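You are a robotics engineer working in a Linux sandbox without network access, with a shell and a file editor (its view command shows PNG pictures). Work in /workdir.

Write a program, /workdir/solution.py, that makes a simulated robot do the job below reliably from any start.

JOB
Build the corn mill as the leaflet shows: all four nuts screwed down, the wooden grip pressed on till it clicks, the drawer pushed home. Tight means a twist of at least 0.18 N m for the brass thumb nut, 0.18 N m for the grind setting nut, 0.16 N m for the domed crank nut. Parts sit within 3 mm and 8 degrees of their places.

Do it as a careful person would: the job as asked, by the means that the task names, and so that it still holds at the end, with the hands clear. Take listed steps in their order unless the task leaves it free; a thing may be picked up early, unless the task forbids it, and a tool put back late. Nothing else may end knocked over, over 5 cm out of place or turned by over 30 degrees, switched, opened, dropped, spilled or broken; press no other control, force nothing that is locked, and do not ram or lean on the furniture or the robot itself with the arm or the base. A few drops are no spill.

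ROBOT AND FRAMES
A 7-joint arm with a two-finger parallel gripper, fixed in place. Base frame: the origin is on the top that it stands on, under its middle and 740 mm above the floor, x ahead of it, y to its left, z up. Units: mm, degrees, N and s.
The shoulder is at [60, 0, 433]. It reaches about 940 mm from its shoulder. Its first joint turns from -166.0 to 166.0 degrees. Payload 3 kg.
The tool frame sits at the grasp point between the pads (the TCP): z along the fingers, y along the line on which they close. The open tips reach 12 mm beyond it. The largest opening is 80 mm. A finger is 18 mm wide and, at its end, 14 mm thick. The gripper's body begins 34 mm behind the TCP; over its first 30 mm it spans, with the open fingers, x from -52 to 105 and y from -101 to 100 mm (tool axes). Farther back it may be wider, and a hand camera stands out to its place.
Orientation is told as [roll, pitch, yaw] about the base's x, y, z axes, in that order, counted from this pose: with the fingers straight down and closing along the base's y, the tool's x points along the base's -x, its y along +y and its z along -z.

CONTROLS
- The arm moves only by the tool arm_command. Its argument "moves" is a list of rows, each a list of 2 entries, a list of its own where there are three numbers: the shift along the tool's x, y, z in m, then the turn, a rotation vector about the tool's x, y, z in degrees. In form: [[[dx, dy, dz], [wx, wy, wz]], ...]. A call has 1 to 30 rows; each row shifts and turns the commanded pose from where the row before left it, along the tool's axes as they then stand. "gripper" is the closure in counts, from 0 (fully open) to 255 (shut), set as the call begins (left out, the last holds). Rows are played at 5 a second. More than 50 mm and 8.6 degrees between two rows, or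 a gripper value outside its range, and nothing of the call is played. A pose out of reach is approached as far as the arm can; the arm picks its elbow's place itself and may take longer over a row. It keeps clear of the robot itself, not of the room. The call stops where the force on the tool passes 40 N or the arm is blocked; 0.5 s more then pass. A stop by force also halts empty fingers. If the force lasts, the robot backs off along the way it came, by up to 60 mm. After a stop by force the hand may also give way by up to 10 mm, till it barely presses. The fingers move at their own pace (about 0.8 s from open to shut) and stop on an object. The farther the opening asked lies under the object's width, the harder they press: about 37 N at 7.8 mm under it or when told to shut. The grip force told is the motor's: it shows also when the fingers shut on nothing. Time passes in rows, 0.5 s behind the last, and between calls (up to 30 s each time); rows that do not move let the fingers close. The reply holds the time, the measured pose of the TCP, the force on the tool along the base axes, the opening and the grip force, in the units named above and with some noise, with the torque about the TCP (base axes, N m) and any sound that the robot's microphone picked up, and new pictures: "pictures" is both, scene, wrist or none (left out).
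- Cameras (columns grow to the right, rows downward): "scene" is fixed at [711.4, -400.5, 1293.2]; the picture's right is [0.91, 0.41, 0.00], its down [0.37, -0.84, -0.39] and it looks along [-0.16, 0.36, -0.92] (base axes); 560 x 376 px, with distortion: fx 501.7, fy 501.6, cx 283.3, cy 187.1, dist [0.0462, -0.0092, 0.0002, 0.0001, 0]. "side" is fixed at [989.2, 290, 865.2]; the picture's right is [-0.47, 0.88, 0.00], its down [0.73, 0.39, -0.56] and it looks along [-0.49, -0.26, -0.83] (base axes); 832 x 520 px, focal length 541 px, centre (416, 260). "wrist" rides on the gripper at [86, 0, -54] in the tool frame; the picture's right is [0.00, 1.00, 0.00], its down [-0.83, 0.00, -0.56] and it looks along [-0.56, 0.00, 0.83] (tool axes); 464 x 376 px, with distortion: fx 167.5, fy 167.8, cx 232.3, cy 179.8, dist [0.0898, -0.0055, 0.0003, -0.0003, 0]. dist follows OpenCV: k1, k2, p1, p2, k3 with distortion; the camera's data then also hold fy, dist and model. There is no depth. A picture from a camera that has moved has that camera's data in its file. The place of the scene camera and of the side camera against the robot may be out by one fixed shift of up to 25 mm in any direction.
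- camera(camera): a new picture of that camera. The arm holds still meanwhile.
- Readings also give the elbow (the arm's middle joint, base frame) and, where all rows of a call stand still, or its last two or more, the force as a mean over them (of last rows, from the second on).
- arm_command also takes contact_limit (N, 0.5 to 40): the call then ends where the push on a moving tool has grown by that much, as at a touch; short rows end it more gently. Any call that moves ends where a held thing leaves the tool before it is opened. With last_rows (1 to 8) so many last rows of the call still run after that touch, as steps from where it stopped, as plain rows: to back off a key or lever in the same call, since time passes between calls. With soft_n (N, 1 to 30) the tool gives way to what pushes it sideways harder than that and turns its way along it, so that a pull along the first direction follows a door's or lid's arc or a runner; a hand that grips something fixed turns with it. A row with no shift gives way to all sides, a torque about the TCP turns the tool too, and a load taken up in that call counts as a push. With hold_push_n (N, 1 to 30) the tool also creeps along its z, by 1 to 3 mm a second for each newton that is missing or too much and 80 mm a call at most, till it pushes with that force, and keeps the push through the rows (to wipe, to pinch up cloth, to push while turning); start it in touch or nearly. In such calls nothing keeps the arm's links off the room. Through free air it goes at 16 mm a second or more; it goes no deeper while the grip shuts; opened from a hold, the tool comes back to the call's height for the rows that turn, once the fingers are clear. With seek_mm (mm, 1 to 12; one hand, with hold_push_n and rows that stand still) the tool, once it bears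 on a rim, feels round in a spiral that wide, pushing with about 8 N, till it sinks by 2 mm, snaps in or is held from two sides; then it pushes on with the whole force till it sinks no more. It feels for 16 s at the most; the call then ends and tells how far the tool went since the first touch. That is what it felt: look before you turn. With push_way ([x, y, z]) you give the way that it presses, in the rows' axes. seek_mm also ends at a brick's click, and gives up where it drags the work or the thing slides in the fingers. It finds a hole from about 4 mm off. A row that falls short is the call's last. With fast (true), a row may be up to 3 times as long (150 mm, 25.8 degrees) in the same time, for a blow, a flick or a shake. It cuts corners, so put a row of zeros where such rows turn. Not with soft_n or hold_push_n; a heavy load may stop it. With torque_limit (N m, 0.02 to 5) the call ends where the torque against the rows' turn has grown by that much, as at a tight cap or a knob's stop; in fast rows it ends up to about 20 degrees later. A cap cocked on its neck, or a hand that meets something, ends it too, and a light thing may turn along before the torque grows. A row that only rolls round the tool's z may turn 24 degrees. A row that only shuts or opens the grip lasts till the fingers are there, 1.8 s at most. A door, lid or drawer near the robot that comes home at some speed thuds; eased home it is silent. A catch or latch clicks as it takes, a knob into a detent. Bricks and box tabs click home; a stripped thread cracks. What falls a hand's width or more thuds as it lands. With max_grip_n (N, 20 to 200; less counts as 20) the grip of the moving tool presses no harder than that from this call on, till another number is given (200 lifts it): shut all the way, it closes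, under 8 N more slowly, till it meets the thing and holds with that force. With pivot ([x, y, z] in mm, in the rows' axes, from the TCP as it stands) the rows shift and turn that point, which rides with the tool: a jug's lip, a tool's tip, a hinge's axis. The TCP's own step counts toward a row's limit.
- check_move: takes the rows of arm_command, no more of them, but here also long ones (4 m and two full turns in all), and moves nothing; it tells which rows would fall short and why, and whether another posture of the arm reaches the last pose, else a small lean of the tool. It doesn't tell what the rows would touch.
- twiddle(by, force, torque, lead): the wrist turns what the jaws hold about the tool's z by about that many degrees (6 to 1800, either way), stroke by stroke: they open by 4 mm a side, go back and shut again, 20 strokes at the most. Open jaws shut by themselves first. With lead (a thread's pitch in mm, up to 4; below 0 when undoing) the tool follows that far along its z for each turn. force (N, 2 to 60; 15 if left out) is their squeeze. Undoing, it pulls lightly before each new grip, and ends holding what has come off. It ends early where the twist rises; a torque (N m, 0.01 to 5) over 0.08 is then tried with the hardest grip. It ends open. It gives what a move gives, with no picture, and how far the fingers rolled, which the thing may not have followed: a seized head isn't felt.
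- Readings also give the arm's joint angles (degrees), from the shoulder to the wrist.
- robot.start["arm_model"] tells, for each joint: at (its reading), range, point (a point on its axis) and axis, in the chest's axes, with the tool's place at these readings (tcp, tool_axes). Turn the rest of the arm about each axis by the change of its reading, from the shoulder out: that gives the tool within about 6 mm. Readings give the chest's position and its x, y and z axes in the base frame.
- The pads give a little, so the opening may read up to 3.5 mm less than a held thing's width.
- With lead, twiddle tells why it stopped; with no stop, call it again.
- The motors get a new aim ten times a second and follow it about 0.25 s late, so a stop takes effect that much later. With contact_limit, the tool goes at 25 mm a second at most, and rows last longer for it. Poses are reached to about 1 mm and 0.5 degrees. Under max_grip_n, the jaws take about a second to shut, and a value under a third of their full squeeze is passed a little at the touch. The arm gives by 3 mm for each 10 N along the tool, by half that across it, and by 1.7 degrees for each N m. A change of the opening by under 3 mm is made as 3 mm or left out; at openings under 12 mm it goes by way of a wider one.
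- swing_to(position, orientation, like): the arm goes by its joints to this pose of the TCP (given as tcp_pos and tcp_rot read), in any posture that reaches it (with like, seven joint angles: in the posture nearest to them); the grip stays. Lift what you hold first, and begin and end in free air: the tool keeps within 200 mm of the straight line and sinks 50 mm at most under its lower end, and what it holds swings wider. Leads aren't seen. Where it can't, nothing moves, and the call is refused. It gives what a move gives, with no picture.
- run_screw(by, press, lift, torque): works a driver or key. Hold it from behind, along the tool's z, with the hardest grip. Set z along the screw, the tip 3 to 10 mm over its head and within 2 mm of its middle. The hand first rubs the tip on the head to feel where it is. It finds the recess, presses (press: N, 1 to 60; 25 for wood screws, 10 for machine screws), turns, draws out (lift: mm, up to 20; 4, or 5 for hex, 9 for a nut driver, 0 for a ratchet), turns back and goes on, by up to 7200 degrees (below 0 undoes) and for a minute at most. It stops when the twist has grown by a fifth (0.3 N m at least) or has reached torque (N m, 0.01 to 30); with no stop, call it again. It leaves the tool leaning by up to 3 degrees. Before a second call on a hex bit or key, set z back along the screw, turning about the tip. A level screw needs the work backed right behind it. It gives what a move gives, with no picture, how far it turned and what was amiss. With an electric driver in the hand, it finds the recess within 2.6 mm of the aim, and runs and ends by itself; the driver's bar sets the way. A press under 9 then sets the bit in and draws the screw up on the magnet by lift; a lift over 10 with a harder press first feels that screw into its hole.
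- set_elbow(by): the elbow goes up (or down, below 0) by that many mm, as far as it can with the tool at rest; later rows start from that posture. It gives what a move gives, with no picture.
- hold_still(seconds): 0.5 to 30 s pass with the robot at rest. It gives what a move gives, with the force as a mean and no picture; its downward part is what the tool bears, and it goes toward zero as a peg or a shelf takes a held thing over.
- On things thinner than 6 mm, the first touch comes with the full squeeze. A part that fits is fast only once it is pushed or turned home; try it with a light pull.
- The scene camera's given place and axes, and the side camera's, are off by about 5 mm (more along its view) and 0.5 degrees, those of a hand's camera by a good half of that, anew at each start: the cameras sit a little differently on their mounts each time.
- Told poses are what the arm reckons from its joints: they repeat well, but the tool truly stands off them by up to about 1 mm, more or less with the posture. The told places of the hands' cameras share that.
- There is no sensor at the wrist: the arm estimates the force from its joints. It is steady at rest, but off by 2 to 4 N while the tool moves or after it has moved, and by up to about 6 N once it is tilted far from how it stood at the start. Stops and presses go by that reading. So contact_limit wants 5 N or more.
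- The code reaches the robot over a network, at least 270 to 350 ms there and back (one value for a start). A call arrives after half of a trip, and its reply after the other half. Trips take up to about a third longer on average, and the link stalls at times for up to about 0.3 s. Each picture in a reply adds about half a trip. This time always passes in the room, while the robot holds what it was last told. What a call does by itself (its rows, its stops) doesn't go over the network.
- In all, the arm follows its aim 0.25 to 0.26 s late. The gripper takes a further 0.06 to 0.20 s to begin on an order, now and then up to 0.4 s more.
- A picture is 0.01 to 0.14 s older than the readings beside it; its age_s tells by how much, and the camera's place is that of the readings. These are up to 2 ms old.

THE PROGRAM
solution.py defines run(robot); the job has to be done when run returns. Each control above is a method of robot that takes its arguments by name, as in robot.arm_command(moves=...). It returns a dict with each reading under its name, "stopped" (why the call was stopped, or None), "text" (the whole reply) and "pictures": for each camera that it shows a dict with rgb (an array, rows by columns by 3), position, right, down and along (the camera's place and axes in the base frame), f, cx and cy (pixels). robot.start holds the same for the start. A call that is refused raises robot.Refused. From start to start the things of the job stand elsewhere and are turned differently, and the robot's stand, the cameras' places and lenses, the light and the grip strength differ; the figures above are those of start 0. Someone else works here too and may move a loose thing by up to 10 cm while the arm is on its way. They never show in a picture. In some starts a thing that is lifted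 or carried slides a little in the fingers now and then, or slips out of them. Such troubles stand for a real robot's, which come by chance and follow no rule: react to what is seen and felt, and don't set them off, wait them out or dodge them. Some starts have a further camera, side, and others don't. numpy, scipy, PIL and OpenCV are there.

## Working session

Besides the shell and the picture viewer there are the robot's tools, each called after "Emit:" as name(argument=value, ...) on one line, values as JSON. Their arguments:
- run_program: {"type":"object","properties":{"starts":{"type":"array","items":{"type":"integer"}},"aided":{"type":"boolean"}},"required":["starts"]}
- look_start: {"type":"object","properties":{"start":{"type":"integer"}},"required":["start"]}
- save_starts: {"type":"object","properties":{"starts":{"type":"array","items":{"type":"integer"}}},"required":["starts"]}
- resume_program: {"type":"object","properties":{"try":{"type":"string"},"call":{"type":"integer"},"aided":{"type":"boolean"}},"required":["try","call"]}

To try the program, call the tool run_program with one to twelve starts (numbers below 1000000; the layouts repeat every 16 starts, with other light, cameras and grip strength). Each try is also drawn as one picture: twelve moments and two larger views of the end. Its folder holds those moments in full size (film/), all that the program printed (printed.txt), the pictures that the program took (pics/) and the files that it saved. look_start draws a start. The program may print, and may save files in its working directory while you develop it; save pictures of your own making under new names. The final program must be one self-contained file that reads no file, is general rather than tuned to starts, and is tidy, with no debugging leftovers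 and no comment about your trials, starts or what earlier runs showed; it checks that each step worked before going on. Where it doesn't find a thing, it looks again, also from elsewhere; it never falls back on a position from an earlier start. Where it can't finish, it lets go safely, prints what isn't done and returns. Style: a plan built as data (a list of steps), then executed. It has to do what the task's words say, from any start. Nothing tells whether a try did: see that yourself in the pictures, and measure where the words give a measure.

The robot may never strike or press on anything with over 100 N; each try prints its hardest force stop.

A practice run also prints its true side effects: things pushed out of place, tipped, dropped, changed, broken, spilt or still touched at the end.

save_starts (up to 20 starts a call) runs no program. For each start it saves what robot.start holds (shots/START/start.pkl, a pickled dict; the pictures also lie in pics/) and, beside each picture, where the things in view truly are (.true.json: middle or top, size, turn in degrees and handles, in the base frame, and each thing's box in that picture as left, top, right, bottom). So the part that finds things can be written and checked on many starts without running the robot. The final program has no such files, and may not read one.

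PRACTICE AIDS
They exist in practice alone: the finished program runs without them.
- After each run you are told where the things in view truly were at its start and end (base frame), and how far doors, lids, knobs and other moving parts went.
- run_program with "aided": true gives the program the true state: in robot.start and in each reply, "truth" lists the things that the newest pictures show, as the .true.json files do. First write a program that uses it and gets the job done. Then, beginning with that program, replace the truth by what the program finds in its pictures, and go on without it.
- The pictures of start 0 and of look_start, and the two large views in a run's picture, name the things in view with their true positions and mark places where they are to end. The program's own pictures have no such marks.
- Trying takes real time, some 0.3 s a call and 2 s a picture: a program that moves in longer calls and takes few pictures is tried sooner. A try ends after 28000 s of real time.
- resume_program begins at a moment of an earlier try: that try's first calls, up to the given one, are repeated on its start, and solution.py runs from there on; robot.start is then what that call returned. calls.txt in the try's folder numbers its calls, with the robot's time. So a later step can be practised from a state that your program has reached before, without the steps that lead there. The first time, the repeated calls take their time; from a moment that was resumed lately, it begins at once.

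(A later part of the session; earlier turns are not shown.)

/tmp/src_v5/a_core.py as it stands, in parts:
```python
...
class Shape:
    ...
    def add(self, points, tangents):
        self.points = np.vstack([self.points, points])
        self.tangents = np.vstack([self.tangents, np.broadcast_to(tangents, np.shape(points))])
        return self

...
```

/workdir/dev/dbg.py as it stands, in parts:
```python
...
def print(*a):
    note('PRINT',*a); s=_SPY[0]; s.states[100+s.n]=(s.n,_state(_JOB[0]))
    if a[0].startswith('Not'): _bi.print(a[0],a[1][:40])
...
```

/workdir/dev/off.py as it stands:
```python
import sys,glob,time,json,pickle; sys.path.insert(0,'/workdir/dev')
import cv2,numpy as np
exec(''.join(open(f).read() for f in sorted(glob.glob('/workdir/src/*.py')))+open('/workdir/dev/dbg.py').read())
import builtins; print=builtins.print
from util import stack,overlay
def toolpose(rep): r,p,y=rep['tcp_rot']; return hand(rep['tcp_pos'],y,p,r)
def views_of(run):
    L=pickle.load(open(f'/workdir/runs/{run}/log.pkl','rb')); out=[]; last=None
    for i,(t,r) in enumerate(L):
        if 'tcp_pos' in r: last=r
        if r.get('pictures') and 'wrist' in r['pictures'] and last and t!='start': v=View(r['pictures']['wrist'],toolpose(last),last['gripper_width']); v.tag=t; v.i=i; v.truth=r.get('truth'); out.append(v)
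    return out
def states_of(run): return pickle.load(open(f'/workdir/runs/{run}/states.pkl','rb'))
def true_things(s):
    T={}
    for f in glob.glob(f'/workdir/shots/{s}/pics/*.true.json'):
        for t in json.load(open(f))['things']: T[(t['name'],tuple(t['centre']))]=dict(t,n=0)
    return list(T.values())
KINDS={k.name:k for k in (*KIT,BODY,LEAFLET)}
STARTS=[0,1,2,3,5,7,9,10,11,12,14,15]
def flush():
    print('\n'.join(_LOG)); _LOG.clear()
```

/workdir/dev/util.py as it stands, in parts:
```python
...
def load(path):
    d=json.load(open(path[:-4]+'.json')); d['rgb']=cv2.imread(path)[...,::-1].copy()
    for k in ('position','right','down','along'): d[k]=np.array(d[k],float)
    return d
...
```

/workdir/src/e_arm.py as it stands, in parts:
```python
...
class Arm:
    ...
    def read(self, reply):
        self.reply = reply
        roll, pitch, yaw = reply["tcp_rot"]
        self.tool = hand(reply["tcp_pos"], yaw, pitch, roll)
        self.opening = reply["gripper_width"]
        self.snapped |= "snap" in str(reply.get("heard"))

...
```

```bash
cd /workdir && cat src/i_steps.py; cat dev/dbg.py dev/mk.py
```

```text
# ---------------------------------------------------------------- the steps

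FRONT = np.array([0.0, -1.0, 0.0])
THREAD_TURNS = 6.1
PROOF_TORQUE = 0.22


def survey(job, step):
    job.bench.survey()


def leave_on_seat(job, step, target):
    """Lets the held part go, and counts it as loose again unless it then sits on its seat."""
    part = job.let_go()
    part.fitted = job.sits(part, raised(target, step.seat[2, 3] - target[2, 3]) @ pose(pitch=step.sag))
    if not part.fitted:
        job.bench.examine(part)
        raise Trouble(f"the {part.kind.name} does not sit on its seat")


def put_on(job, step):
    """Slides a part down over its pin, feeling for the way where it bears."""
    arm, target = job.arm, job.fetch(step)
    job.carry(target)
    job.align(target)
    for _ in range(4):
        if job.lower(target[2, 3]):
            break
        arm.follow([arm.aim] * 3, hold_push_n=7, seek_mm=3, push_way=(-arm.aim[2, :3]).tolist())
    if job.is_holding() and job.held_place()[2, 3] > target[2, 3] + (16 if step.fall else 6):
        raise Trouble(f"the {step.kind.name} does not go down")
    leave_on_seat(job, step, target)


def is_over_both_studs(job):
    job.sight_held()
    holes = apply(job.held_place(), [(-STUD_X, 0, 0), (STUD_X, 0, 0)])
    note("holes", holes.round(1))
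    return holes[:, 2].max() < STUD_TOP - 2.5


def put_on_studs(job, step):
    """Lowers the hopper over both studs; where it bears on one, it is lifted and tried again a little aside."""
    target = job.fetch(step)
    job.carry(target)
    job.align(target)
    job.lower(step.seat[2, 3] + 27)
    for x, y, yaw in ((0, 0, 0), (0, 0, 0), (0, 1, 0), (0, -1, 0), (1, 0, 0), (-1, 0, 0), (0, 0, 0.7), (0, 0, -0.7)):
        job.align(pose(x, y, 0, yaw) @ target)
        if job.lower(target[2, 3]) and (not job.is_holding() or is_over_both_studs(job)):
            return leave_on_seat(job, step, target)
        job.arm.line(raised(job.arm.aim, max(step.seat[2, 3] + 27 - job.held_place()[2, 3], 4)), 3, contact_limit=15)
    raise Trouble("the hopper does not go over its studs")


def slide_in(job, step):
    """Sets the drawer's back end down on the mill's foot, and slides it in till the foot carries it."""
    arm = job.arm

    def tool_for(y, z, dip=0.0):
        return job.tool_for(pose(0, y, z, roll=-dip))

    job.fetch(step)
    job.carry(pose(0, -225))
    job.align(pose(0, -215))
    arm.go(tool_for(-192, 22))
    job.sight_held()
    arm.line(tool_for(-190, 14.5, 1.7), 3, contact_limit=10)
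    way = line_path(arm.aim, tool_for(-160, 14.5, 1.5), 2) + line_path(tool_for(-160, 14.5, 1.5), tool_for(-115, 13), 3)
    if job.is_holding():
        arm.follow(way, contact_limit=10)
    note("slid", show(job.held_place()))
    if job.held_place()[1, 3] < -135:
        arm.line(tool_for(-205, 16), 3, contact_limit=12)
        raise Trouble("the drawer does not go in")
    job.let_go().fitted = True


def push_home(job, step):
    """Pushes on the drawer's front, with a finger on each side of its knob."""
    arm = job.arm

    def tool_at(y, z=54):
        return job.on_mill(hand((0, y, z), 90, -10))

    arm.travel(tool_at(-170, 110), gripper=closure(40))
    arm.line(tool_at(-170), 5, contact_limit=10)
    for limit in (9, 9, 13):
        arm.line(tool_at(-78), 3, contact_limit=limit)
        note("pushed", job.from_mill(arm.tool)[:3, 3].round(1))
        if job.from_mill(arm.tool)[1, 3] > -86:
            break
        arm.go(tool_at(job.from_mill(arm.tool)[1, 3] - 4))
    arm.move(line_path(arm.aim, tool_at(-150)) + line_path(tool_at(-150), tool_at(-150, 110)))
    if not job.sits(job.fitted_at(step), step.seat, FRONT):
        raise Trouble("the drawer is not home")


def widest_swing(points, place, opening):
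    """How far the hand can turn a nut in one stroke without meeting anything, and the yaw to begin at."""
    best, swing = (0, 0), -5
    for spin in range(-100, 201, 5):
        yaw = bearing(place[:3, 3]) + spin
        swing = swing + 5 if can_enter(hand(place[:3, 3], yaw), opening + 5, points) else -5
        if best[0] < swing <= 235:
            best = swing, yaw
    return min(best[0], 180), best[1]


def stroke(arm, start, swing, opening, step):
    """Turns the nut between the jaws and goes back; returns the angle, and whether the nut seemed to resist."""
    resisted = not arm.follow(arm.rolling(swing, step.lead), gripper=255, torque_limit=0.25, max_grip_n=step.squeeze)
    angle = wrap(heading(inverse(start) @ arm.tool) - 90) + 90
    back = arm.rolling(-angle, step.lead)
    arm.follow(back + line_path(back[-1], start), gripper=closure(opening), max_grip_n=200)
    return angle, resisted


def tighten(arm, start, opening, step):
    """Tells whether the nut stands the proof torque; if so, it is turned on till the jaws slip over its flats."""
    arm.go(start @ pose(yaw=5))
    tight = "rose to the torque" in arm.call("twiddle", by=28, force=60, torque=PROOF_TORQUE)["text"]
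    arm.go(start, gripper=closure(opening))
    if tight:
        path = line_path(arm.aim, arm.aim @ pose(yaw=40), turn=4)
        arm.follow([arm.aim, *path], gripper=255, max_grip_n=step.squeeze)
        arm.follow([arm.aim], gripper=closure(opening), max_grip_n=200)
    return tight


def screw_down(job, step):
    """Runs a nut down its thread stroke by stroke, and tightens it."""
    arm, part = job.arm, job.fitted_at(step)
    opening, middle = round(HOLDS[step.kind][0].width + 9), raised(step.seat, 15.5)
    swing, yaw = widest_swing(job.bench.cloud(part.place, part), job.on_mill(middle), opening)
    note("swing", round(yaw - heading(job.bench.mill.place)) % 360, swing)
    if swing < 25:
        raise Trouble(f"the hand has no room to turn the {part.kind.name}")
    start = hand(job.on_mill(middle)[:3, 3], yaw)
    arm.travel(backed(start, 30), gripper=closure(opening))
    if not arm.line(start, 4, contact_limit=8):
        raise Trouble(f"the fingers met something on the way to the {part.kind.name}")
    turns, balks, tight = 0.0, 0, False
    while not tight and turns < THREAD_TURNS + 1.5:
        angle, resisted = stroke(arm, start, swing, opening, step)
        turns, balks = turns + max(angle, 20) / 360, (balks + 1) * resisted
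        tight = (balks > 2 or turns + balks / 2 > THREAD_TURNS + 0.3) and tighten(arm, start, opening, step)
    note("run down after", round(turns, 1))
    arm.go(backed(arm.aim, 50))
    if not (job.sits(part, step.seat, least=0.25) and tight):
        raise Trouble(f"the {part.kind.name} is not {'down' if tight else 'tight'}")


def over_crank(job, point, opening, *but):
    """The easiest upright pose of the hand at a point of the mill, with its jaws across the crank."""
    points = job.bench.cloud(job.on_mill(pose(*point)), *but)
    tools = [job.on_mill(hand(point, yaw, pitch)) for yaw in (270, 90) for pitch in (0, 15, -15, 30)]
    return min(tools, key=lambda tool: strain(tool) + 200 * (not can_enter(tool, opening, points)))


def straighten(job, step):
    """Brings the crank to the middle of its play, by pinching its end."""
    arm, part = job.arm, job.fitted_at(step)
    pinch = job.from_mill(over_crank(job, apply(step.seat, (CRANK_LENGTH, 0, 14)), 50, part))
    arm.travel(backed(job.on_mill(pinch), 45), gripper=closure(50))
    job.bench.sight_mill(job.bench.look())
    if arm.line(job.on_mill(pinch), 4, contact_limit=8):
        arm.follow([arm.aim] * 4, gripper=255)
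        arm.jaws(50)
    arm.go(backed(arm.aim, 45))
    if not job.sits(part, step.seat):
        raise Trouble("the crank does not point to the back")


def press_on(job, step):
    """Presses on the grip's top with the shut fingers, harder each time, till it clicks."""
    arm, part = job.arm, job.fitted_at(step)
    top = over_crank(job, apply(step.seat, (0, 0, 38.5 + 12)), 0, part)
    arm.travel(raised(top, 25), gripper=255)
    for limit in (18, 28, 35):
        if not arm.snapped:
            arm.line(raised(top, -16), 1, contact_limit=limit)
            note("pressed", arm.reply["wrist_force"], change(top, arm.tool))
            arm.go(raised(top, 15))
    if not (job.sits(part, step.seat) and arm.snapped):
        raise Trouble("the grip has not clicked")


@dataclass(frozen=True, eq=False)
class Step:
    name: str
    action: Callable
    kind: Kind = None
    seat: np.ndarray = None  # where the part is to be after the step, in the mill's frame
    fall: float = 0.0  # how far it may slide down by itself where the hand cannot follow
    fall_cost: float = 0.1
    sag: float = 0.0  # how far it tips by its own weight once it is let go
    lead: float = 1.0
    squeeze: float = 30.0  # the grip with which the jaws slip on a nut before its thread comes to harm


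PLAN = [
    Step("find the mill and its parts", survey),
    Step("slide the drawer in", slide_in, DRAWER, pose(0, -115, 12)),
    Step("push the drawer home", push_home, DRAWER, pose(0, -65.3, 12)),
    Step("put the spring on the spindle", put_on, SPRING, pose(z=80), fall=75),
    Step("put the ring burr in its socket", put_on, RING, pose(z=80), fall=60, fall_cost=2.0),
    Step("put the cone burr on the spindle", put_on, CONE, pose(z=96), fall=20),
    Step("put the hopper on its studs", put_on_studs, HOPPER, pose(z=104), fall=17),
    Step("set the first thumb nut on its stud", put_on, THUMB_NUT, pose(STUD_X, 0, 115)),
    Step("screw the first thumb nut down", screw_down, THUMB_NUT, pose(STUD_X, 0, 109)),
    Step("set the second thumb nut on its stud", put_on, THUMB_NUT, pose(-STUD_X, 0, 115)),
    Step("screw the second thumb nut down", screw_down, THUMB_NUT, pose(-STUD_X, 0, 109)),
    Step("set the grind nut on the spindle", put_on, GRIND_NUT, pose(z=158)),
    Step("screw the grind nut down", screw_down, GRIND_NUT, pose(z=149.3), lead=1.5, squeeze=22),
    Step("put the crank on the square", put_on, CRANK, pose(z=168, yaw=90), sag=8),
    Step("set the domed nut on the spindle", put_on, DOMED_NUT, pose(z=184)),
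    Step("screw the domed nut down", screw_down, DOMED_NUT, pose(z=178)),
    Step("straighten the crank", straighten, CRANK, pose(z=168, yaw=90)),
    Step("set the grip on the crank's pin", put_on, GRIP, pose(0, CRANK_LENGTH, 180)),
    Step("press the grip on", press_on, GRIP, pose(0, CRANK_LENGTH, 177.5)),
]
ATTEMPTS = 7


def tries(job, name, action):
    """Runs an action; tells whether it went without trouble."""
    try:
        action()
        return True
    except (Trouble, job.arm.robot.Refused) as trouble:
        print(f"{name}: {trouble}")
        return False


def carry_out(job, step):
    """Does a step, beginning it anew after trouble; tells whether it got done."""
    for _ in range(ATTEMPTS):
        tries(job, "unwind the arm", job.arm.unwind)
        if tries(job, step.name, lambda: step.action(job, step)):
            return True
        if not any(tries(job, "free the hand", job.recover) for _ in range(3)):
            break
    return False


def run(robot):
    job = Job(robot)
    for number, step in enumerate(PLAN):
        begin(job, step)
        if not carry_out(job, step):
            print("Not done:", "; ".join(step.name for step in PLAN[number:]))
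            break
    tries(job, "withdraw", job.withdraw)


# ---- dev only
import pickle as _pk, builtins as _bi, time as _time, traceback as _tb, base64 as _b64
_LOG=[]; _SPY=[None]; _JOB=[]
def note(*a):
    _LOG.append(' '.join(str(x.tolist() if isinstance(x,np.ndarray) else x) for x in a).replace(', ',','))
def print(*a):
    note('PRINT',*a); s=_SPY[0]; s.states[100+s.n]=(s.n,_state(_JOB[0]))
    if a[0].startswith('Not'): _bi.print(a[0],a[1][:40])
class Spy:
    def __init__(s,robot):
        s.r=robot; s.start=robot.start; s.Refused=robot.Refused; s.log=[]; s.n=0; s.tag=''; s.truth=[]; s.last=robot.start; s.see(robot.start); s.states={}; s.log.append(('start',robot.start))
    def see(s,rep):
        for t in rep.get('truth') or []:
            old=[o for o in s.truth if o['name']==t['name']]
            if 'thumb' in t['name']:
                old=sorted(old,key=lambda o:np.linalg.norm(np.subtract(o['centre'],t['centre'])))
                old=old[:1] if old and np.linalg.norm(np.subtract(old[0]['centre'],t['centre']))<12 else []
            s.truth=[o for o in s.truth if not any(o is x for x in old)]+[dict(t,n=s.n)]
    def __getattr__(s,name):
        def f(**k):
            try: rep=getattr(s.r,name)(**k)
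            except s.Refused as e: s.n+=1; note(f'#{s.n} {name} REFUSED',str(e)[:200]); s.log.append((s.tag,{})); raise
            s.n+=1; s.see(rep)
            opts=' '.join(f'{a}={np.round(b,2).tolist() if isinstance(b,list) else b}' for a,b in k.items() if a!='moves')
            if 'tcp_pos' in rep:
                s.last=rep
                note(f"#{s.n} {name[:3]}{len(k.get('moves',[]))} {opts} t{rep['time_s']:.0f} p{rep['tcp_pos']} r{rep['tcp_rot']} F{rep['wrist_force']} M{rep['moment'][2]} w{rep['gripper_width']} g{rep['grasp_force']} j7 {rep['joint angles'][6]:.0f} ez{rep['elbow'][2]:.0f}"+_near(rep))
            else: note(f"#{s.n} {name} {opts}")
            known=('time_s','tcp_pos','tcp_rot','wrist_force','moment','gripper_width','grasp_force','joint','elbow','chest','stops so','taken','mean force')
            for l in rep['text'].split('\n'):
                if l and not l.startswith(known): note('     >',l[:200])
            s.log.append((s.tag,rep)); return rep
        return f
    def save(s): _pk.dump(s.log,open('log.pkl','wb')); _pk.dump(s.states,open('states.pkl','wb')); open('log.txt','w').write('\n'.join(_LOG)+'\n')
def show(T): return f"{T[:3,3].round(1).tolist()} yaw {heading(T):.1f} lean {lean(T):.1f}"
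def change(A,B): return untwist(inverse(A)@B).round(1).tolist()
TRUE={'body':('corn mill body',(0,5)),'drawer':('meal drawer',(0,-44.5)),'spring':('burr spring',(0,0)),'ring burr':('ring burr',(0,0)),'cone burr':('cone burr',(0,0)),'hopper':('mill hopper',(0,0)),'thumb nut':('brass thumb nut',(0,0)),'grind nut':('grind setting nut',(0,0)),'crank':('mill crank',(-51.3,0)),'domed nut':('domed crank nut',(0,0)),'wooden grip':('wooden crank grip',(0,0))}
def versus(part):
    s=_SPY[0]; n,off=TRUE[part.kind.name]
    T=[(pose(*t['centre'][:2],t['foot_top_z'][0],t['yaw'])@pose(*off),t) for t in (s.truth if s else []) if t['name']==n]
    if not T: return 'at '+show(part.place)
    P,t=min(T,key=lambda p:np.linalg.norm(p[0][:3,3]-part.place[:3,3])); d=P[:3,3]-part.place[:3,3]
    return f"TRUE{'' if t['n']==s.n else '(old)'}{d.round(1).tolist()}" + (f" y{wrap(heading(P)-heading(part.place),part.kind.period):.0f}" if part.kind.period else '') + (f" tilt{t['tilt']}" if t['tilt'] else '')
import random as _rn
DROPS={}; DROP_P=0; _RND=[]; _DROPPED={}
def probe(job,path):
    s=_SPY[0]; arm=job.arm
    if not _RND: _RND.append(_rn.Random(int(abs(s.start['tcp_pos'][1])*10)+SEED))
    rnd=_RND[0]
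    if _DROPPED.get(s.tag) or rnd.random()>=DROP_P: _DROPPED[s.tag]=1; return
    _DROPPED[s.tag]=1; k=rnd.randrange(0,max(len(path)-2,1))
    if k and not arm.follow(path[:k]): return
    arm.follow(path[k:k+4],gripper=closure(job.hold.width+20)); arm.jaws(0)
    note('DROPPED',job.part.kind.name,k,len(path),(path[min(k+1,len(path)-1)]@job.held)[:3,3].round())
SEED=0
def _state(job):
    b=job.bench; return dict(mount=b.mount,parts=[(p.kind.name,p.place,p.fitted) for p in b.parts if not p.lost])
def begin(job,step):
    _JOB[:]=[job]; s=_SPY[0]; s.tag=step.name; i=_FULL.index(step); s.states[i]=(s.n,_state(job)); note(f'== {i} {step.name} cpu{_time.process_time():.0f}')
    if job.bench.mill is None and RESUME:
        st=_pk.loads(_b64.b64decode(RESUME)); b=job.bench; b.mount=np.array(st['mount']); K={k.name:k for k in (*KIT,BODY,LEAFLET)}
        b.parts=[Part(K[n],np.array(p),f) for n,p,f in st['parts']]; b.mill=b.parts[0]
_run=run; _FULL=list(PLAN); RESUME=None; STEPS=None
def run(robot):
    s=_SPY[0]=Spy(robot); _pick_steps(robot)
    if STEPS is not None: PLAN[:]=[_FULL[i] for i in STEPS]
    try: _run(s); s.states[99]=(s.n,_state(_JOB[0]))
    except Exception as e:
        note(_tb.format_exc()); _bi.print('!',s.tag,repr(e)[:150])
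        try: s.camera(camera='wrist')
        except Exception: pass
    finally: s.save()
BY_START={}
def _pick_steps(robot):
    global STEPS,DROP_P
    for k,v in BY_START.items():
        if np.allclose(k,robot.start['tcp_pos'],atol=1.0):
            STEPS=[x for x in v if isinstance(x,int)]; DROP_P=([x for x in v if isinstance(x,float)]+[DROP_P])[0]

def _near(rep):
    T=[t for t in rep.get('truth') or [] if t['name'] in [v[0] for v in TRUE.values()] and t['name']!='corn mill body']
    if not T or not any(k in _SPY[0].tag for k in ('screw','straight','press')): return ''
    n=TRUE[{'thumb':'thumb nut','grind':'grind nut','domed':'domed nut','straight':'domed nut','press':'wooden grip'}[[k for k in ('thumb','grind','domed','straight','press') if k in _SPY[0].tag][0]]][0]
    C=[t for t in T if t['name']=='mill crank' and t['centre'][2]>100]; T=[t for t in T if t['name']==n]
    if not T: return ''
    t=min(T,key=lambda t:np.linalg.norm(np.subtract(t['centre'],rep['tcp_pos'])))
    return f" N z{t['foot_top_z'][0]:.0f} y{t['yaw']:.0f}"+(f" C y{C[0]['yaw']:.0f} t{C[0]['tilt']}" if C else '')
# mk.py [steps=0,1,2] [resume=RUN:STEP] [extra=file] | final
import sys,glob,re,pickle,base64,subprocess
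a=dict((x.split('=',1)+[''])[:2] for x in sys.argv[1:])
s=''.join(open(f).read() for f in sorted(glob.glob('/workdir/src/*.py')))
if 'final' in a:
    s=re.sub(r'(?m)^\s*?(note|probe|begin)\(.*\n','',s) if False else ''.join(l for l in s.splitlines(True) if not re.match(r'\s*(note|probe|begin)\(',l))
else:
    s+=open('/workdir/dev/dbg.py').read()
    if 'steps' in a: s+=f"STEPS={list(eval(a['steps']))}\n"
    if 'resume' in a:
        run,i=a['resume'].split(':'); n,st=pickle.load(open(f'/workdir/runs/{run}/states.pkl','rb'))[int(i)]
        st=dict(mount=st['mount'].tolist(),parts=[(p[0],p[1].tolist(),*p[2:]) for p in st['parts']])
        s+=f"RESUME={base64.b64encode(pickle.dumps(st))!r}\n"; print('resume at call',n,'(+ replayed calls)')
    if 'by' in a: s+="BY_START="+repr({tuple(pickle.load(open(f'/workdir/shots/{k}/start.pkl','rb'))['tcp_pos']):list(v) for k,v in eval(a['by']).items()})+"\n"
    if 'drop' in a: s+=f"DROP_P={a['drop']}\nSEED={a.get('seed',0)}\n"
    if 'extra' in a: s+=open('/workdir/dev/'+a['extra']).read()
open('/workdir/solution.py','w').write(s); exec(s,{'__name__':'x'} if False else sys.modules['__main__'].__dict__); import builtins; builtins.print(len(s.splitlines()),'lines'); subprocess.run('date')
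```

```bash
cd /workdir && cat dev/nuts.py; python3 dev/nuts.py 023; grep -l -i "crack" runs/023_*/log.txt; ls runs | tail -30; df -h /workdir | tail -1; cat dev/lv.py dev/util.py dev/t7.py
```

```text
import glob,re,sys,numpy as np
for f in sorted(glob.glob(f'/workdir/runs/{sys.argv[1]}*/log.txt')):
    out=[]; T=open(f).read().split('\n== ')
    for blk in T:
        if 'screw' not in blk.split('\n')[0]: continue
        L=[l for l in blk.split('\n') if ' N z' in l]; Y=lambda l:int(re.search(r' N z\d+ y(-?\d+)',l)[1])
        H=lambda l:eval(re.search(r' r(\[.*?\])',l)[1])[2]
        tw=[i for i,l in enumerate(L) if ' twi0' in l]
        if not tw: continue
        ref=Y(L[[i for i,l in enumerate(L) if 'torque_limit' in l][0]-1]); A=lambda i:(ref-Y(L[i])+180)%360-180
        g=max(float(re.search(r' g([\d.]+) j7',l)[1]) for l in L); n=tw[-1]
        out.append(f"{A(tw[0]-1)}>"+','.join(str(A(i)) for i in tw)+f">{A(n+2)},{A(n+3)} ph{(Y(L[n+2])-H(L[n+2]))%30:.0f} M{re.search(r' M(-?[0-9.]+)',L[n+2])[1]}")
    print(f.split('start')[1][:4],f'g{g:.0f}',' | '.join(out))
110/ g32 15>16>16,16 ph7 M-0.01 | 16>16>16,16 ph13 M-0.09 | -1>10>14,14 ph28 M0.2 | 38>38>39,39 ph26 M0.12
300/ g32 
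301/ g32 
303/ g26 14>15>15,15 ph28 M0.1
304/ g22 4>14>15,15 ph12 M-0.08 | 10>10>13,13 ph3 M0.24 | 18>18>18,18 ph2 M0.3
305/ g29 -10>18,12,16>16,16 ph6 M0.08 | 32>44,53>54,54 ph12 M-0.2 | 5>20>20,20 ph11 M-0.04 | 3>31,40>40,40 ph7 M0.21
306/ g29 
307/ g29 20>23>31,31 ph28 M0.25 | 4>16>16,16 ph10 M0.19 | 14>15>21,21 ph13 M-0.09 | 41>40>40,40 ph18 M0.3
309/ g30 15>15>15,15 ph16 M0.26
311/ g30 
313/ g31 17>18>18,18 ph28 M0.27
314/ g30 -17>7>17,17 ph14 M0.13 | 7>12>15,15 ph24 M0.17 | 157>-174,-91,17>17,17 ph16 M0.34 | 39>39>40,40 ph2 M0.11
020_start111
020_start96
020_start97
020_start98
020_start99
021_start101
022_start106
022_start110
022_start200
022_start202
022_start203
022_start204
022_start205
022_start210
022_start211
022_start212
022_start214
022_start97
023_start110
023_start300
023_start301
023_start303
023_start304
023_start305
023_start306
023_start307
023_start309
023_start311
023_start313
023_start314
/dev/vda        252G  6.4G   75G   8% /
# lv.py run:calls[,calls] ...  [box=x0,y0,x1,y1] [sc=1] [cols=4]  -> t.png ; calls may be 'all' or a tag prefix
exec(open('/workdir/dev/off.py').read())
o=dict(x.split('=') for x in sys.argv[1:] if '=' in x); box=list(map(int,o.get('box','0,0,464,376').split(','))); sc=float(o.get('sc',1)); cols=int(o.get('cols',4)); ims=[]
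for a in sys.argv[1:]:
    if '=' in a: continue
    run,sel=a.split(':'); sel=sel.split(','); V=views_of(run)
    for v in V:
        if 'all' in sel or str(v.i) in sel or any(t in v.tag for t in sel if not t.lstrip('-').isdigit()) or any(t.startswith('-') and v is V[int(t)] for t in sel):
            c=cv2.resize(v.rgb[box[1]:box[3],box[0]:box[2],::-1][::-1,::-1],None,fx=sc,fy=sc,interpolation=cv2.INTER_CUBIC); c=(255*(c/255.)**.75).astype(np.uint8).copy()
            cv2.putText(c,f'{run[4:]} #{v.i}',(4,14),0,.5,(255,255,0),1); ims.append(c)
cv2.imwrite('/workdir/dev/t.png',stack([stack(ims[i:i+cols]) for i in range(0,len(ims),cols)],0))
import cv2,numpy as np,json,pickle
def load(path):
    d=json.load(open(path[:-4]+'.json')); d['rgb']=cv2.imread(path)[...,::-1].copy()
    for k in ('position','right','down','along'): d[k]=np.array(d[k],float)
    return d
def proj(pic,P):
    Q=(P-pic['position'])@np.array([pic['right'],pic['down'],pic['along']]).T
    x,y=Q[...,0]/Q[...,2],Q[...,1]/Q[...,2]
    k1,k2,p1,p2,k3=pic.get('dist',[0]*5); r2=x*x+y*y; g=1+r2*(k1+r2*(k2+r2*k3))
    return np.stack([pic['f']*(x*g+2*p1*x*y+p2*(r2+2*x*x))+pic['cx'],pic.get('fy',pic['f'])*(y*g+p1*(r2+2*y*y)+2*p2*x*y)+pic['cy']],-1)
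def frame(x,y,yaw,z=0):
    c,s=np.cos(np.radians(yaw)),np.sin(np.radians(yaw)); T=np.eye(4); T[:2,:2]=[[c,-s],[s,c]]; T[:3,3]=x,y,z; return T
def rect(pic,T,ax,val,ur,vr,sc=4,gamma=.6,grid=10,pj=None):
    """plane ax=val in frame T; u,v the remaining axes; v up"""
    u=np.arange(ur[0],ur[1],1/sc); v=np.arange(vr[1],vr[0],-1/sc); U,V=np.meshgrid(u,v)
    c=[U,V]; c.insert(ax,U*0+val); P=np.stack(c,-1)@T[:3,:3].T+T[:3,3]
    uv=(proj(pic,P) if pj is None else pj(P.reshape(-1,3)).reshape(*U.shape,2)).astype(np.float32)
    im=cv2.remap(pic['rgb'][...,::-1],uv[...,0],uv[...,1],cv2.INTER_CUBIC)
    im=(255*(im/255.)**gamma).astype(np.uint8).copy()
    for a in range(int(np.ceil(ur[0]/grid))*grid,int(ur[1]),grid):
        X=int(round((a-ur[0])*sc)); cv2.putText(im,str(a),(X-10,12),0,.35,(0,255,255),1)
        for b in range(int(np.ceil(vr[0]/grid))*grid,int(vr[1])+1,grid):
            Y=int(round((vr[1]-b)*sc)); cv2.circle(im,(X,Y),1,(255,255,0),-1)
    for b in range(int(np.ceil(vr[0]/grid))*grid,int(vr[1]),grid):
        cv2.putText(im,str(b),(1,int(round((vr[1]-b)*sc))+4),0,.35,(0,255,255),1)
    return im
def stack(ims,ax=1):
    n=max(i.shape[1-ax] for i in ims)
    ims=[np.pad(i,((0,n-i.shape[0]),(0,4),(0,0)) if ax else ((0,4),(0,n-i.shape[1]),(0,0))) for i in ims]
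    return np.concatenate(ims,ax)
exec(open('/workdir/src/a_core.py').read()); exec(open('/workdir/src/b_hand.py').read())
def toolpose(rep): 
    r,p,y=rep['tcp_rot']; return pose(*rep['tcp_pos'],y,p,r)@DOWN
def logviews(run,tags=None,upto=999):
    L=pickle.load(open(f'/workdir/runs/{run}/log.pkl','rb')); out=[]; last=None
    for i,e in enumerate(L[:upto]):
        t,r=e[:2]
        if 'tcp_pos' in r: last=r
        if r.get('pictures') and 'wrist' in r['pictures'] and (tags is None or t in tags):
            v=View(r['pictures']['wrist'],toolpose(last),last['gripper_width']); v.i=i; v.tag=t; out.append(v)
    return out
def overlay(v,items,box=None,sc=4,gamma=.7,pad=12):
    pts=[v.outline(s,T,*o)[2] if len(s.points) else np.zeros((0,2)) for s,T,*o in items]; al=np.vstack(pts)
    if box is None:
        if not len(al): return np.zeros((20,20,3),np.uint8)
        box=[max(0,int(al[:,0].min())-pad),max(0,int(al[:,1].min())-pad),int(al[:,0].max())+pad,int(al[:,1].max())+pad]
    x0,y0,x1,y1=box
    c=cv2.resize(v.rgb[y0:y1,x0:x1,::-1],None,fx=sc,fy=sc,interpolation=cv2.INTER_CUBIC)
    c=(255*(c/255.)**gamma).astype(np.uint8).copy()
    for p in al: cv2.circle(c,(int((p[0]-x0+.5)*sc*16-8),int((p[1]-y0+.5)*sc*16-8)),14,(255,0,255),-1,cv2.LINE_AA,4)
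    return c
def bundle(views,build,params,free,T,mount,reaches,fitT=(0,1,2,5),fitM=range(6),intool=False,verbose=True):
    """joint fit of dims, place, mount. T in world (or tool)"""
    params=dict(params); fitT=list(fitT); fitM=list(fitM)
    for reach in reaches:
        sh=build(params); shs=[build({**params,k:params[k]+1e-3}) for k in free]
        J=[];r=[];W=[]
        for v in views:
            v.correct(mount); Tw=v.tool@T if intool else T
            idx,pts,pix,nrm=v.outline(sh,Tw)
            if not len(idx): continue
            off,w=v.find_edges(pix,nrm,reach); eye=apply(inverse(Tw),v.camera[:3,3]); cols=[]
            M=inverse(v.camera)@Tw
            for s in shs:
                e=s.edges(eye)[0]
                cols.append(((v.pixels(apply(M,e[idx]))-pix)*nrm).sum(1)/1e-3 if len(e)==len(sh.edges(eye)[0]) else 0*off)
            for k in fitT: cols.append(((v.pixels(apply(M@twist(np.eye(6)[k]*1e-3),pts))-pix)*nrm).sum(1)/1e-3)
            for k in fitM: cols.append(((v.pixels(apply(twist(-np.eye(6)[k]*1e-3)@M,pts))-pix)*nrm).sum(1)/1e-3)
            J.append(np.array(cols).T); r.append(off); W.append(w)
        J,r,W=np.vstack(J),np.hstack(r),np.hstack(W); d=np.zeros(J.shape[1])
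        for it in range(5):
            w=W/(1+((r-J@d)/(0.25*reach))**2)**2
            H=J.T@(J*w[:,None])+np.eye(len(d))*0.3; d=np.linalg.solve(H,J.T@(w*r))
        for k,x in zip(free,d): params[k]+=x
        a=np.zeros(6); a[fitT]=d[len(free):len(free)+len(fitT)]; T=T@twist(a)
        a=np.zeros(6); a[fitM]=d[len(free)+len(fitT):]; mount=mount@twist(a)
    sd=np.sqrt(np.diag(np.linalg.inv(H)))*0.4
    if verbose:
        print('n',len(r),'rms',np.sqrt((w*r*r).sum()/w.sum()).round(3),'inl',((abs(r)<.7)*W).mean().round(2),'T',T[:3,3].round(2),round(heading(T),2),'lean',lean(T).round(2),'mount',untwist(mount).round(2))
        print(' '.join(f'{k}={params[k]:.2f}({s:.2f})' for k,s in zip(free,sd)))
    for v in views: v.correct(mount)
    return params,T,mount
exec(open('/workdir/dev/off.py').read())
class S: n=0
for run in sys.argv[1:]:
    s=int(run.split('start')[1])%16; _SPY[0]=S(); S.truth=true_things(s); b=Bench(None)
    if run.startswith('010'):
        B,b.mount=pickle.load(open('cal010.pkl','rb'))[s]; V=[v.correct(b.mount) for v in views_of(run) if v.tag in('far','cal','near')]
    else:
        st=states_of(run)[1][1]; B,b.mount=st['parts'][0][1],st['mount']; V=[v.correct(b.mount) for v in views_of(run) if v.tag.startswith('find')][1:]
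    b.mill=Part(BODY,B,True); b.parts=[b.mill]; b.find_leaflet(V); _LOG.clear(); t=time.time()
    b.take_stock(V); print(run,len(_LOG),f'{time.time()-t:.0f}s',[l[6:] for l in _LOG if float(l.split(' TRUE')[0].split()[-1])<.5 or np.abs(eval(l.split('TRUE')[1].split()[0])).max()>2.5],flush=True)
import resource; print("maxrss MB",resource.getrusage(resource.RUSAGE_SELF).ru_maxrss//1024)
```

```bash
cd /workdir && cat dev/off.py dev/p.sh dev/k.sh dev/ed.py; ls runs | cut -c1-3 | uniq -c | tr '\n' ' '; du -sh runs/023*/log.pkl; grep -c "^make out" runs/0{19,20,22,23}*/log.txt | grep -v ":0" | tr '\n' ' '; python3 - <<'E'
import pickle
L=pickle.load(open('/workdir/runs/023_start301/log.pkl','rb'))
for t,r in L[::-1]:
    if r.get('truth'):
        for x in r['truth']: print(x)
        break
E
```

```text
import sys,glob,time,json,pickle; sys.path.insert(0,'/workdir/dev')
import cv2,numpy as np
exec(''.join(open(f).read() for f in sorted(glob.glob('/workdir/src/*.py')))+open('/workdir/dev/dbg.py').read())
import builtins; print=builtins.print
from util import stack,overlay
def toolpose(rep): r,p,y=rep['tcp_rot']; return hand(rep['tcp_pos'],y,p,r)
def views_of(run):
    L=pickle.load(open(f'/workdir/runs/{run}/log.pkl','rb')); out=[]; last=None
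    for i,(t,r) in enumerate(L):
        if 'tcp_pos' in r: last=r
        if r.get('pictures') and 'wrist' in r['pictures'] and last and t!='start': v=View(r['pictures']['wrist'],toolpose(last),last['gripper_width']); v.tag=t; v.i=i; v.truth=r.get('truth'); out.append(v)
    return out
def states_of(run): return pickle.load(open(f'/workdir/runs/{run}/states.pkl','rb'))
def true_things(s):
    T={}
    for f in glob.glob(f'/workdir/shots/{s}/pics/*.true.json'):
        for t in json.load(open(f))['things']: T[(t['name'],tuple(t['centre']))]=dict(t,n=0)
    return list(T.values())
KINDS={k.name:k for k in (*KIT,BODY,LEAFLET)}
STARTS=[0,1,2,3,5,7,9,10,11,12,14,15]
def flush():
    print('\n'.join(_LOG)); _LOG.clear()
#!/bin/bash
for r in /workdir/runs/$1_*; do echo "${r##*start}: $(grep -E '^(PRINT|DROPPED|Traceback)' $r/log.txt | sed -E 's/^PRINT [^:]*: (the )?//; s/\(stopped in row [0-9]+: /(/; s/; the commanded.*//; s/\.0//g' | cut -c1-${2:-62} | uniq -c | sed -E 's/^ *1 //; s/^ +//' | tr '\n' '|')"; done
#!/bin/bash
# k.sh run step [width] : key lines of one step
awk -v s="== $2 " '/^== /{p=index($0,s)==1} p' /workdir/runs/$1/log.txt | grep -E '^(make out|rummage|hold|sight|held|in hand|slid|lower|seat|PRINT|DROPPED|mill anew|     > stopped)|contact_limit|gripper=255|seek' | sed -E 's/np.float64//g; s/; the commanded pose.*//; s/the force on the tool changed by as much as was asked/contact/; s/\.0([],) ])/\1/g; s/ M-?[0-9.]+ / /; s/ j7 .*//; s/^PRINT [^:]*:/PRINT/; s/ t[0-9]+ / /' | cut -c1-${3:-150}
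def edit(p,*pairs):
    p='/workdir/'+p; s=open(p).read()
    for a,b in pairs:
        assert s.count(a)==1,(p,a,s.count(a)); s=s.replace(a,b)
    open(p,'w').write(s)
def swap(p,a,b,new):
    p='/workdir/'+p; s=open(p).read(); i=s.index(a); j=s.index(b,i+1) if b else len(s); open(p,'w').write(s[:i]+new+s[j:])
      1 002       1 003       1 004       1 005       1 006       1 007       1 008       1 009      12 010       3 011       6 012       4 013       2 014       1 015       5 016      12 017      12 018       6 019      12 020       1 021      12 022      12 023 51M	runs/023_start110/log.pkl
119M	runs/023_start300/log.pkl
49M	runs/023_start301/log.pkl
74M	runs/023_start303/log.pkl
234M	runs/023_start304/log.pkl
230M	runs/023_start305/log.pkl
46M	runs/023_start306/log.pkl
53M	runs/023_start307/log.pkl
96M	runs/023_start309/log.pkl
115M	runs/023_start311/log.pkl
217M	runs/023_start313/log.pkl
56M	runs/023_start314/log.pkl
runs/019_start1/log.txt:8 runs/019_start12/log.txt:15 runs/019_start14/log.txt:10 runs/019_start5/log.txt:11 runs/019_start9/log.txt:8 runs/020_start101/log.txt:2 runs/020_start103/log.txt:1 runs/020_start107/log.txt:1 runs/020_start108/log.txt:2 runs/020_start110/log.txt:2 runs/020_start98/log.txt:4 runs/022_start106/log.txt:2 runs/022_start203/log.txt:3 runs/022_start204/log.txt:3 runs/022_start210/log.txt:2 runs/022_start212/log.txt:8 runs/022_start214/log.txt:3 runs/023_start110/log.txt:3 runs/023_start300/log.txt:35 runs/023_start301/log.txt:11 runs/023_start303/log.txt:15 runs/023_start304/log.txt:56 runs/023_start305/log.txt:66 runs/023_start306/log.txt:9 runs/023_start307/log.txt:6 runs/023_start309/log.txt:20 runs/023_start311/log.txt:36 runs/023_start313/log.txt:72 runs/023_start314/log.txt:9 {'name': 'corn mill body', 'centre': [576.0,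 -117.0, 96.0], 'size': [200.0, 160.0, 192.0], 'yaw': -164.0, 'tilt': 0, 'foot_top_z': [0.0, 193.0]}
{'name': 'meal drawer', 'centre': [572.0, -101.0, 35.0], 'size': [100.0, 144.0, 46.0], 'yaw': -164.0, 'tilt': 0, 'foot_top_z': [12.0, 58.0]}
{'name': 'burr spring', 'centre': [433.0, 28.0, 8.0], 'size': [18.0, 18.0, 16.0], 'yaw': -174.0, 'tilt': 0, 'foot_top_z': [0.0, 16.0]}
{'name': 'ring burr', 'centre': [752.0, 35.0, 20.0], 'size': [52.0, 60.0, 24.0], 'yaw': -176.0, 'tilt': 0, 'foot_top_z': [8.0, 32.0]}
{'name': 'cone burr', 'centre': [397.0, -150.0, 35.0], 'size': [35.0, 33.0, 54.0], 'yaw': -176.0, 'tilt': 0, 'foot_top_z': [8.0, 62.0]}
{'name': 'mill hopper', 'centre': [833.0, -114.0, 35.0], 'size': [192.0, 92.0, 42.0], 'yaw': -176.0, 'tilt': 0, 'foot_top_z': [14.0, 56.0]}
{'name': 'mill crank', 'centre': [310.0, 24.0, 32.0], 'size': [129.0, 26.0, 28.0], 'yaw': -176.0, 'tilt': 0, 'foot_top_z': [18.0, 46.0]}
{'name': 'brass thumb nut', 'centre': [319.0, -41.0, 16.0], 'size': [26.0, 26.0, 16.0], 'yaw': -176.0, 'tilt': 0, 'foot_top_z': [8.0, 24.0]}
{'name': 'brass thumb nut', 'centre': [249.0, -46.0, 16.0], 'size': [26.0, 26.0, 16.0], 'yaw': -176.0, 'tilt': 0, 'foot_top_z': [8.0, 24.0]}
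{'name': 'grind setting nut', 'centre': [327.0, -145.0, 16.0], 'size': [42.0, 42.0, 15.0], 'yaw': -176.0, 'tilt': 0, 'foot_top_z': [8.0, 23.0]}
{'name': 'domed crank nut', 'centre': [757.0, -34.0, 19.0], 'size': [24.0, 24.0, 22.0], 'yaw': -176.0, 'tilt': 0, 'foot_top_z': [8.0, 31.0]}
{'name': 'wooden crank grip', 'centre': [257.0, -151.0, 27.0], 'size': [28.0, 28.0, 38.0], 'yaw': -176.0, 'tilt': 0, 'foot_top_z': [8.0, 47.0]}
{'name': 'corn mill leaflet', 'centre': [656.0, -335.0, 133.0], 'size': [420.0, 193.0, 265.0], 'yaw': -177.0, 'tilt': 0, 'foot_top_z': [0.0, 265.0]}
{'name': 'mill crank board', 'centre': [321.0, -76.0, 9.0], 'size': [220.0, 270.0, 18.0], 'yaw': -176.0, 'tilt': 0, 'foot_top_z': [0.0, 18.0]}
```

```bash
cd /workdir && cat > dev/ds.py <<'E'
# builds dev/ds/*.pkl : one file per examine event
import sys,glob,re,pickle,os,numpy as np
os.makedirs('/workdir/dev/ds',exist_ok=True)
TRUE={'drawer':'meal drawer','spring':'burr spring','ring burr':'ring burr','cone burr':'cone burr','hopper':'mill hopper','thumb nut':'brass thumb nut','grind nut':'grind setting nut','crank':'mill crank','domed nut':'domed crank nut','wooden grip':'wooden crank grip'}
for pat in sys.argv[1:]:
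  for d in sorted(glob.glob(f'/workdir/runs/{pat}*')):
    T=open(d+'/log.txt').read().split('\n')
    if not any(l.startswith('make out') for l in T): continue
    L=pickle.load(open(d+'/log.pkl','rb')); S=pickle.load(open(d+'/states.pkl','rb')); run=os.path.basename(d)
    last=None; R=[]
    for t,r in L:
        if 'tcp_pos' in r: last=r
        R.append(last)
    cams=[]; seen=set(); n=0
    for l in T:
        m=re.match(r'#(\d+) cam',l)
        if m: cams.append(int(m[1]))
        if l.startswith('make out'):
            kind=[k for k in TRUE if l.startswith('make out '+k)][0]; c=cams[-3:]
            P=np.array([R[i]['tcp_pos'] for i in c])
            if np.ptp(P,axis=0).max()>25: continue
            tr={}
            for i in c:
                for t in L[i][1].get('truth') or []: tr[(t['name'],tuple(t['centre']))]=t
            mine=sorted([t for t in tr.values() if t['name']==TRUE[kind]],key=lambda t:np.linalg.norm(np.subtract(t['centre'][:2],P[0,:2])))
            key=(kind,tuple((P[0,:2]/15).round()),tuple(mine[0]['centre']) if mine else None)
            if key in seen: continue
            seen.add(key)
            st=max((s for s in S.values() if s[0]<=c[0] and s[1]['parts']),key=lambda s:s[0])[1]
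            pickle.dump(dict(run=run,calls=c,kind=kind,line=l,truth=list(tr.values()),mine=mine,state=st,
                views=[(L[i][1]['pictures']['wrist'],{k:R[i][k] for k in('tcp_pos','tcp_rot','gripper_width')}) for i in c]),open(f'/workdir/dev/ds/{run}_{c[0]:04d}.pkl','wb')); n+=1
    print(run,n,end='; ',flush=True); del L,R
E
python3 dev/ds.py 019 020 022 023; ls dev/ds | wc -l; grep -m3 "cam" runs/023_start301/log.txt; grep -h -m3 -E "LIES|^== " runs/018_start0/log.txt; cat dev/x4.py | head -60
```

```text
019_start1 6; 019_start12 7; 019_start14 6; 019_start5 6; 019_start9 4; 020_start101 1; 020_start103 1; 020_start107 1; 020_start108 1; 020_start110 0; 33
#2 camera camera=wrist
#4 camera camera=wrist
#6 camera camera=wrist
== 0 find the mill and its parts cpu0
== 19 dropsA cpu16
LIES [([818.0,40.0,31.0],0,-177.0,[8.0,54.0])]

import random
def unwind(job):
    arm=job.arm; J=arm.reply['joint angles']
    if abs(J[2])<60: return
    p=to_polar(arm.aim); p[0]=np.clip(p[0],480,600); p[2]=380; p[3]=45; p[4:]=0
    arm.move(line_path(arm.aim,raised(arm.aim,380-arm.aim[2,3]))); arm.move(arc_path(arm.aim,from_polar(p)))
    r=arm.reply
    try: arm.call('swing_to',position=r['tcp_pos'],orientation=r['tcp_rot'],like=[p[1],0,0,125,0,35,-45])
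    except arm.robot.Refused as e: note('refused',e)
    note('UNWOUND',J,arm.reply['joint angles'])
def take(job,step):
    arm, bench, part = job.arm, job.bench, job.bench.loose(step.kind)
    hold, views = job.choose_hold(part, step), []
    for go, way in ((arm.travel, STAND_OFF), (arm.go, 32)):
        go(backed(hold.grasp(part.place), way), gripper=0 if way == STAND_OFF else closure(hold.opening))
        views.append(bench.look()); bench.sight(part, views)
    if not arm.line(hold.grasp(part.place), 4, rest=1, contact_limit=8): raise Trouble('met')
    arm.jaws(0); held=inverse(hold.tool)
    seat=job.placings(step,held,hold.opening,bench.cloud(job.on_mill(step.seat),part),{})[0][1]
    if step.kind is DRAWER: seat=pose(0,-100)@seat
    pts=np.vstack([apply(pl,sh.cloud) for sh,pl in bench.others(part)])
    t=_time.process_time(); path=carry_path(arm.aim,job.on_mill(seat)@hold.tool,hold.opening,part.kind.shape,held,pts)
    note('PATH',round(_time.process_time()-t,2),[tuple(int(x) for x in (P@held)[:3,3]) for P in path])
    return part,hold,path
def drops(job,step,numbers):
    arm,bench=job.arm,job.bench; rnd=random.Random(int(abs(_SPY[0].start['tcp_pos'][1])*10)); S=_SPY[0]
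    for n in numbers:
        st=_FULL[n]; S.tag='drop '+st.kind.name
        try:
            unwind(job)
            part,hold,path=take(job,st)
        except Trouble as e:
            note('SKIP',e); arm.follow([arm.aim]*3,gripper=closure(45)); arm.line(backed(arm.aim,50)); arm.go(above(arm.aim)); continue
        k=rnd.randrange(0,len(path)-1)
        if k: arm.follow(path[:k])
        arm.follow(path[k:k+4],gripper=closure(hold.width+20))
        note('DROPPED',st.kind.name,k,len(path),(path[min(k+1,len(path)-1)]@inverse(hold.tool))[:3,3].round())
        bench.parts.remove(part); near=arm.tool[:3,3]; arm.go(above(arm.aim)); S.states[100+S.n]=(S.n,_state(job))
        S.tag='round '+st.kind.name
        try:
            bench.views_round(near); arm.robot.camera(camera='scene')
            name=TRUE[st.kind.name][0]; T=[t for t in S.truth if t['name']==name and t['n']>=S.n-2]
            T=[t for t in T if not any(p.kind is st.kind and np.linalg.norm(p.place[:2,3]-t['centre'][:2])<5 for p in bench.parts)]
            note('LIES',[(t['centre'],t['tilt'],t['yaw'],t['foot_top_z']) for t in T])
            S.tag='close '+st.kind.name
            for t in T[:1]:
                c=t['centre']; inner=np.linalg.norm(np.subtract(c[:2],bench.mill.place[:2,3]))<170
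                for spin in (0,90):
                    arm.travel(hand([c[0],c[1],200 if inner else 110],bearing(c)+spin)); bench.look()
        except Trouble as e: note('SKIP',e)
        arm.go(above(arm.aim))
def twist_test(job,step,start,opening):
    arm=job.arm; start=start@pose(yaw=20); arm.go(start); S=_SPY[0]
    def stroke(op,lim,rate):
        path=[start]*3+[start@pose(yaw=a) for a in np.arange(rate,61,rate)]
        ok=arm.follow(line_path(arm.aim,start)+path,gripper=closure(op),torque_limit=lim); a=change(start,arm.tool)[5]
        arm.jaws(opening); arm.go(start); return round(a) if not ok else '-'
    note('FREE',[(l,stroke(opening,l,6)) for l in (.06,.09,.12,.15)])
    for rate in (6,3):Traceback (most recent call last):
  File "/workdir/dev/ds.py", line 7, in <module>
    T=open(d+'/log.txt').read().split('\n')
      ~~~~^^^^^^^^^^^^^^
FileNotFoundError: [Errno 2] No such file or directory: '/workdir/runs/020_start97/log.txt'
```

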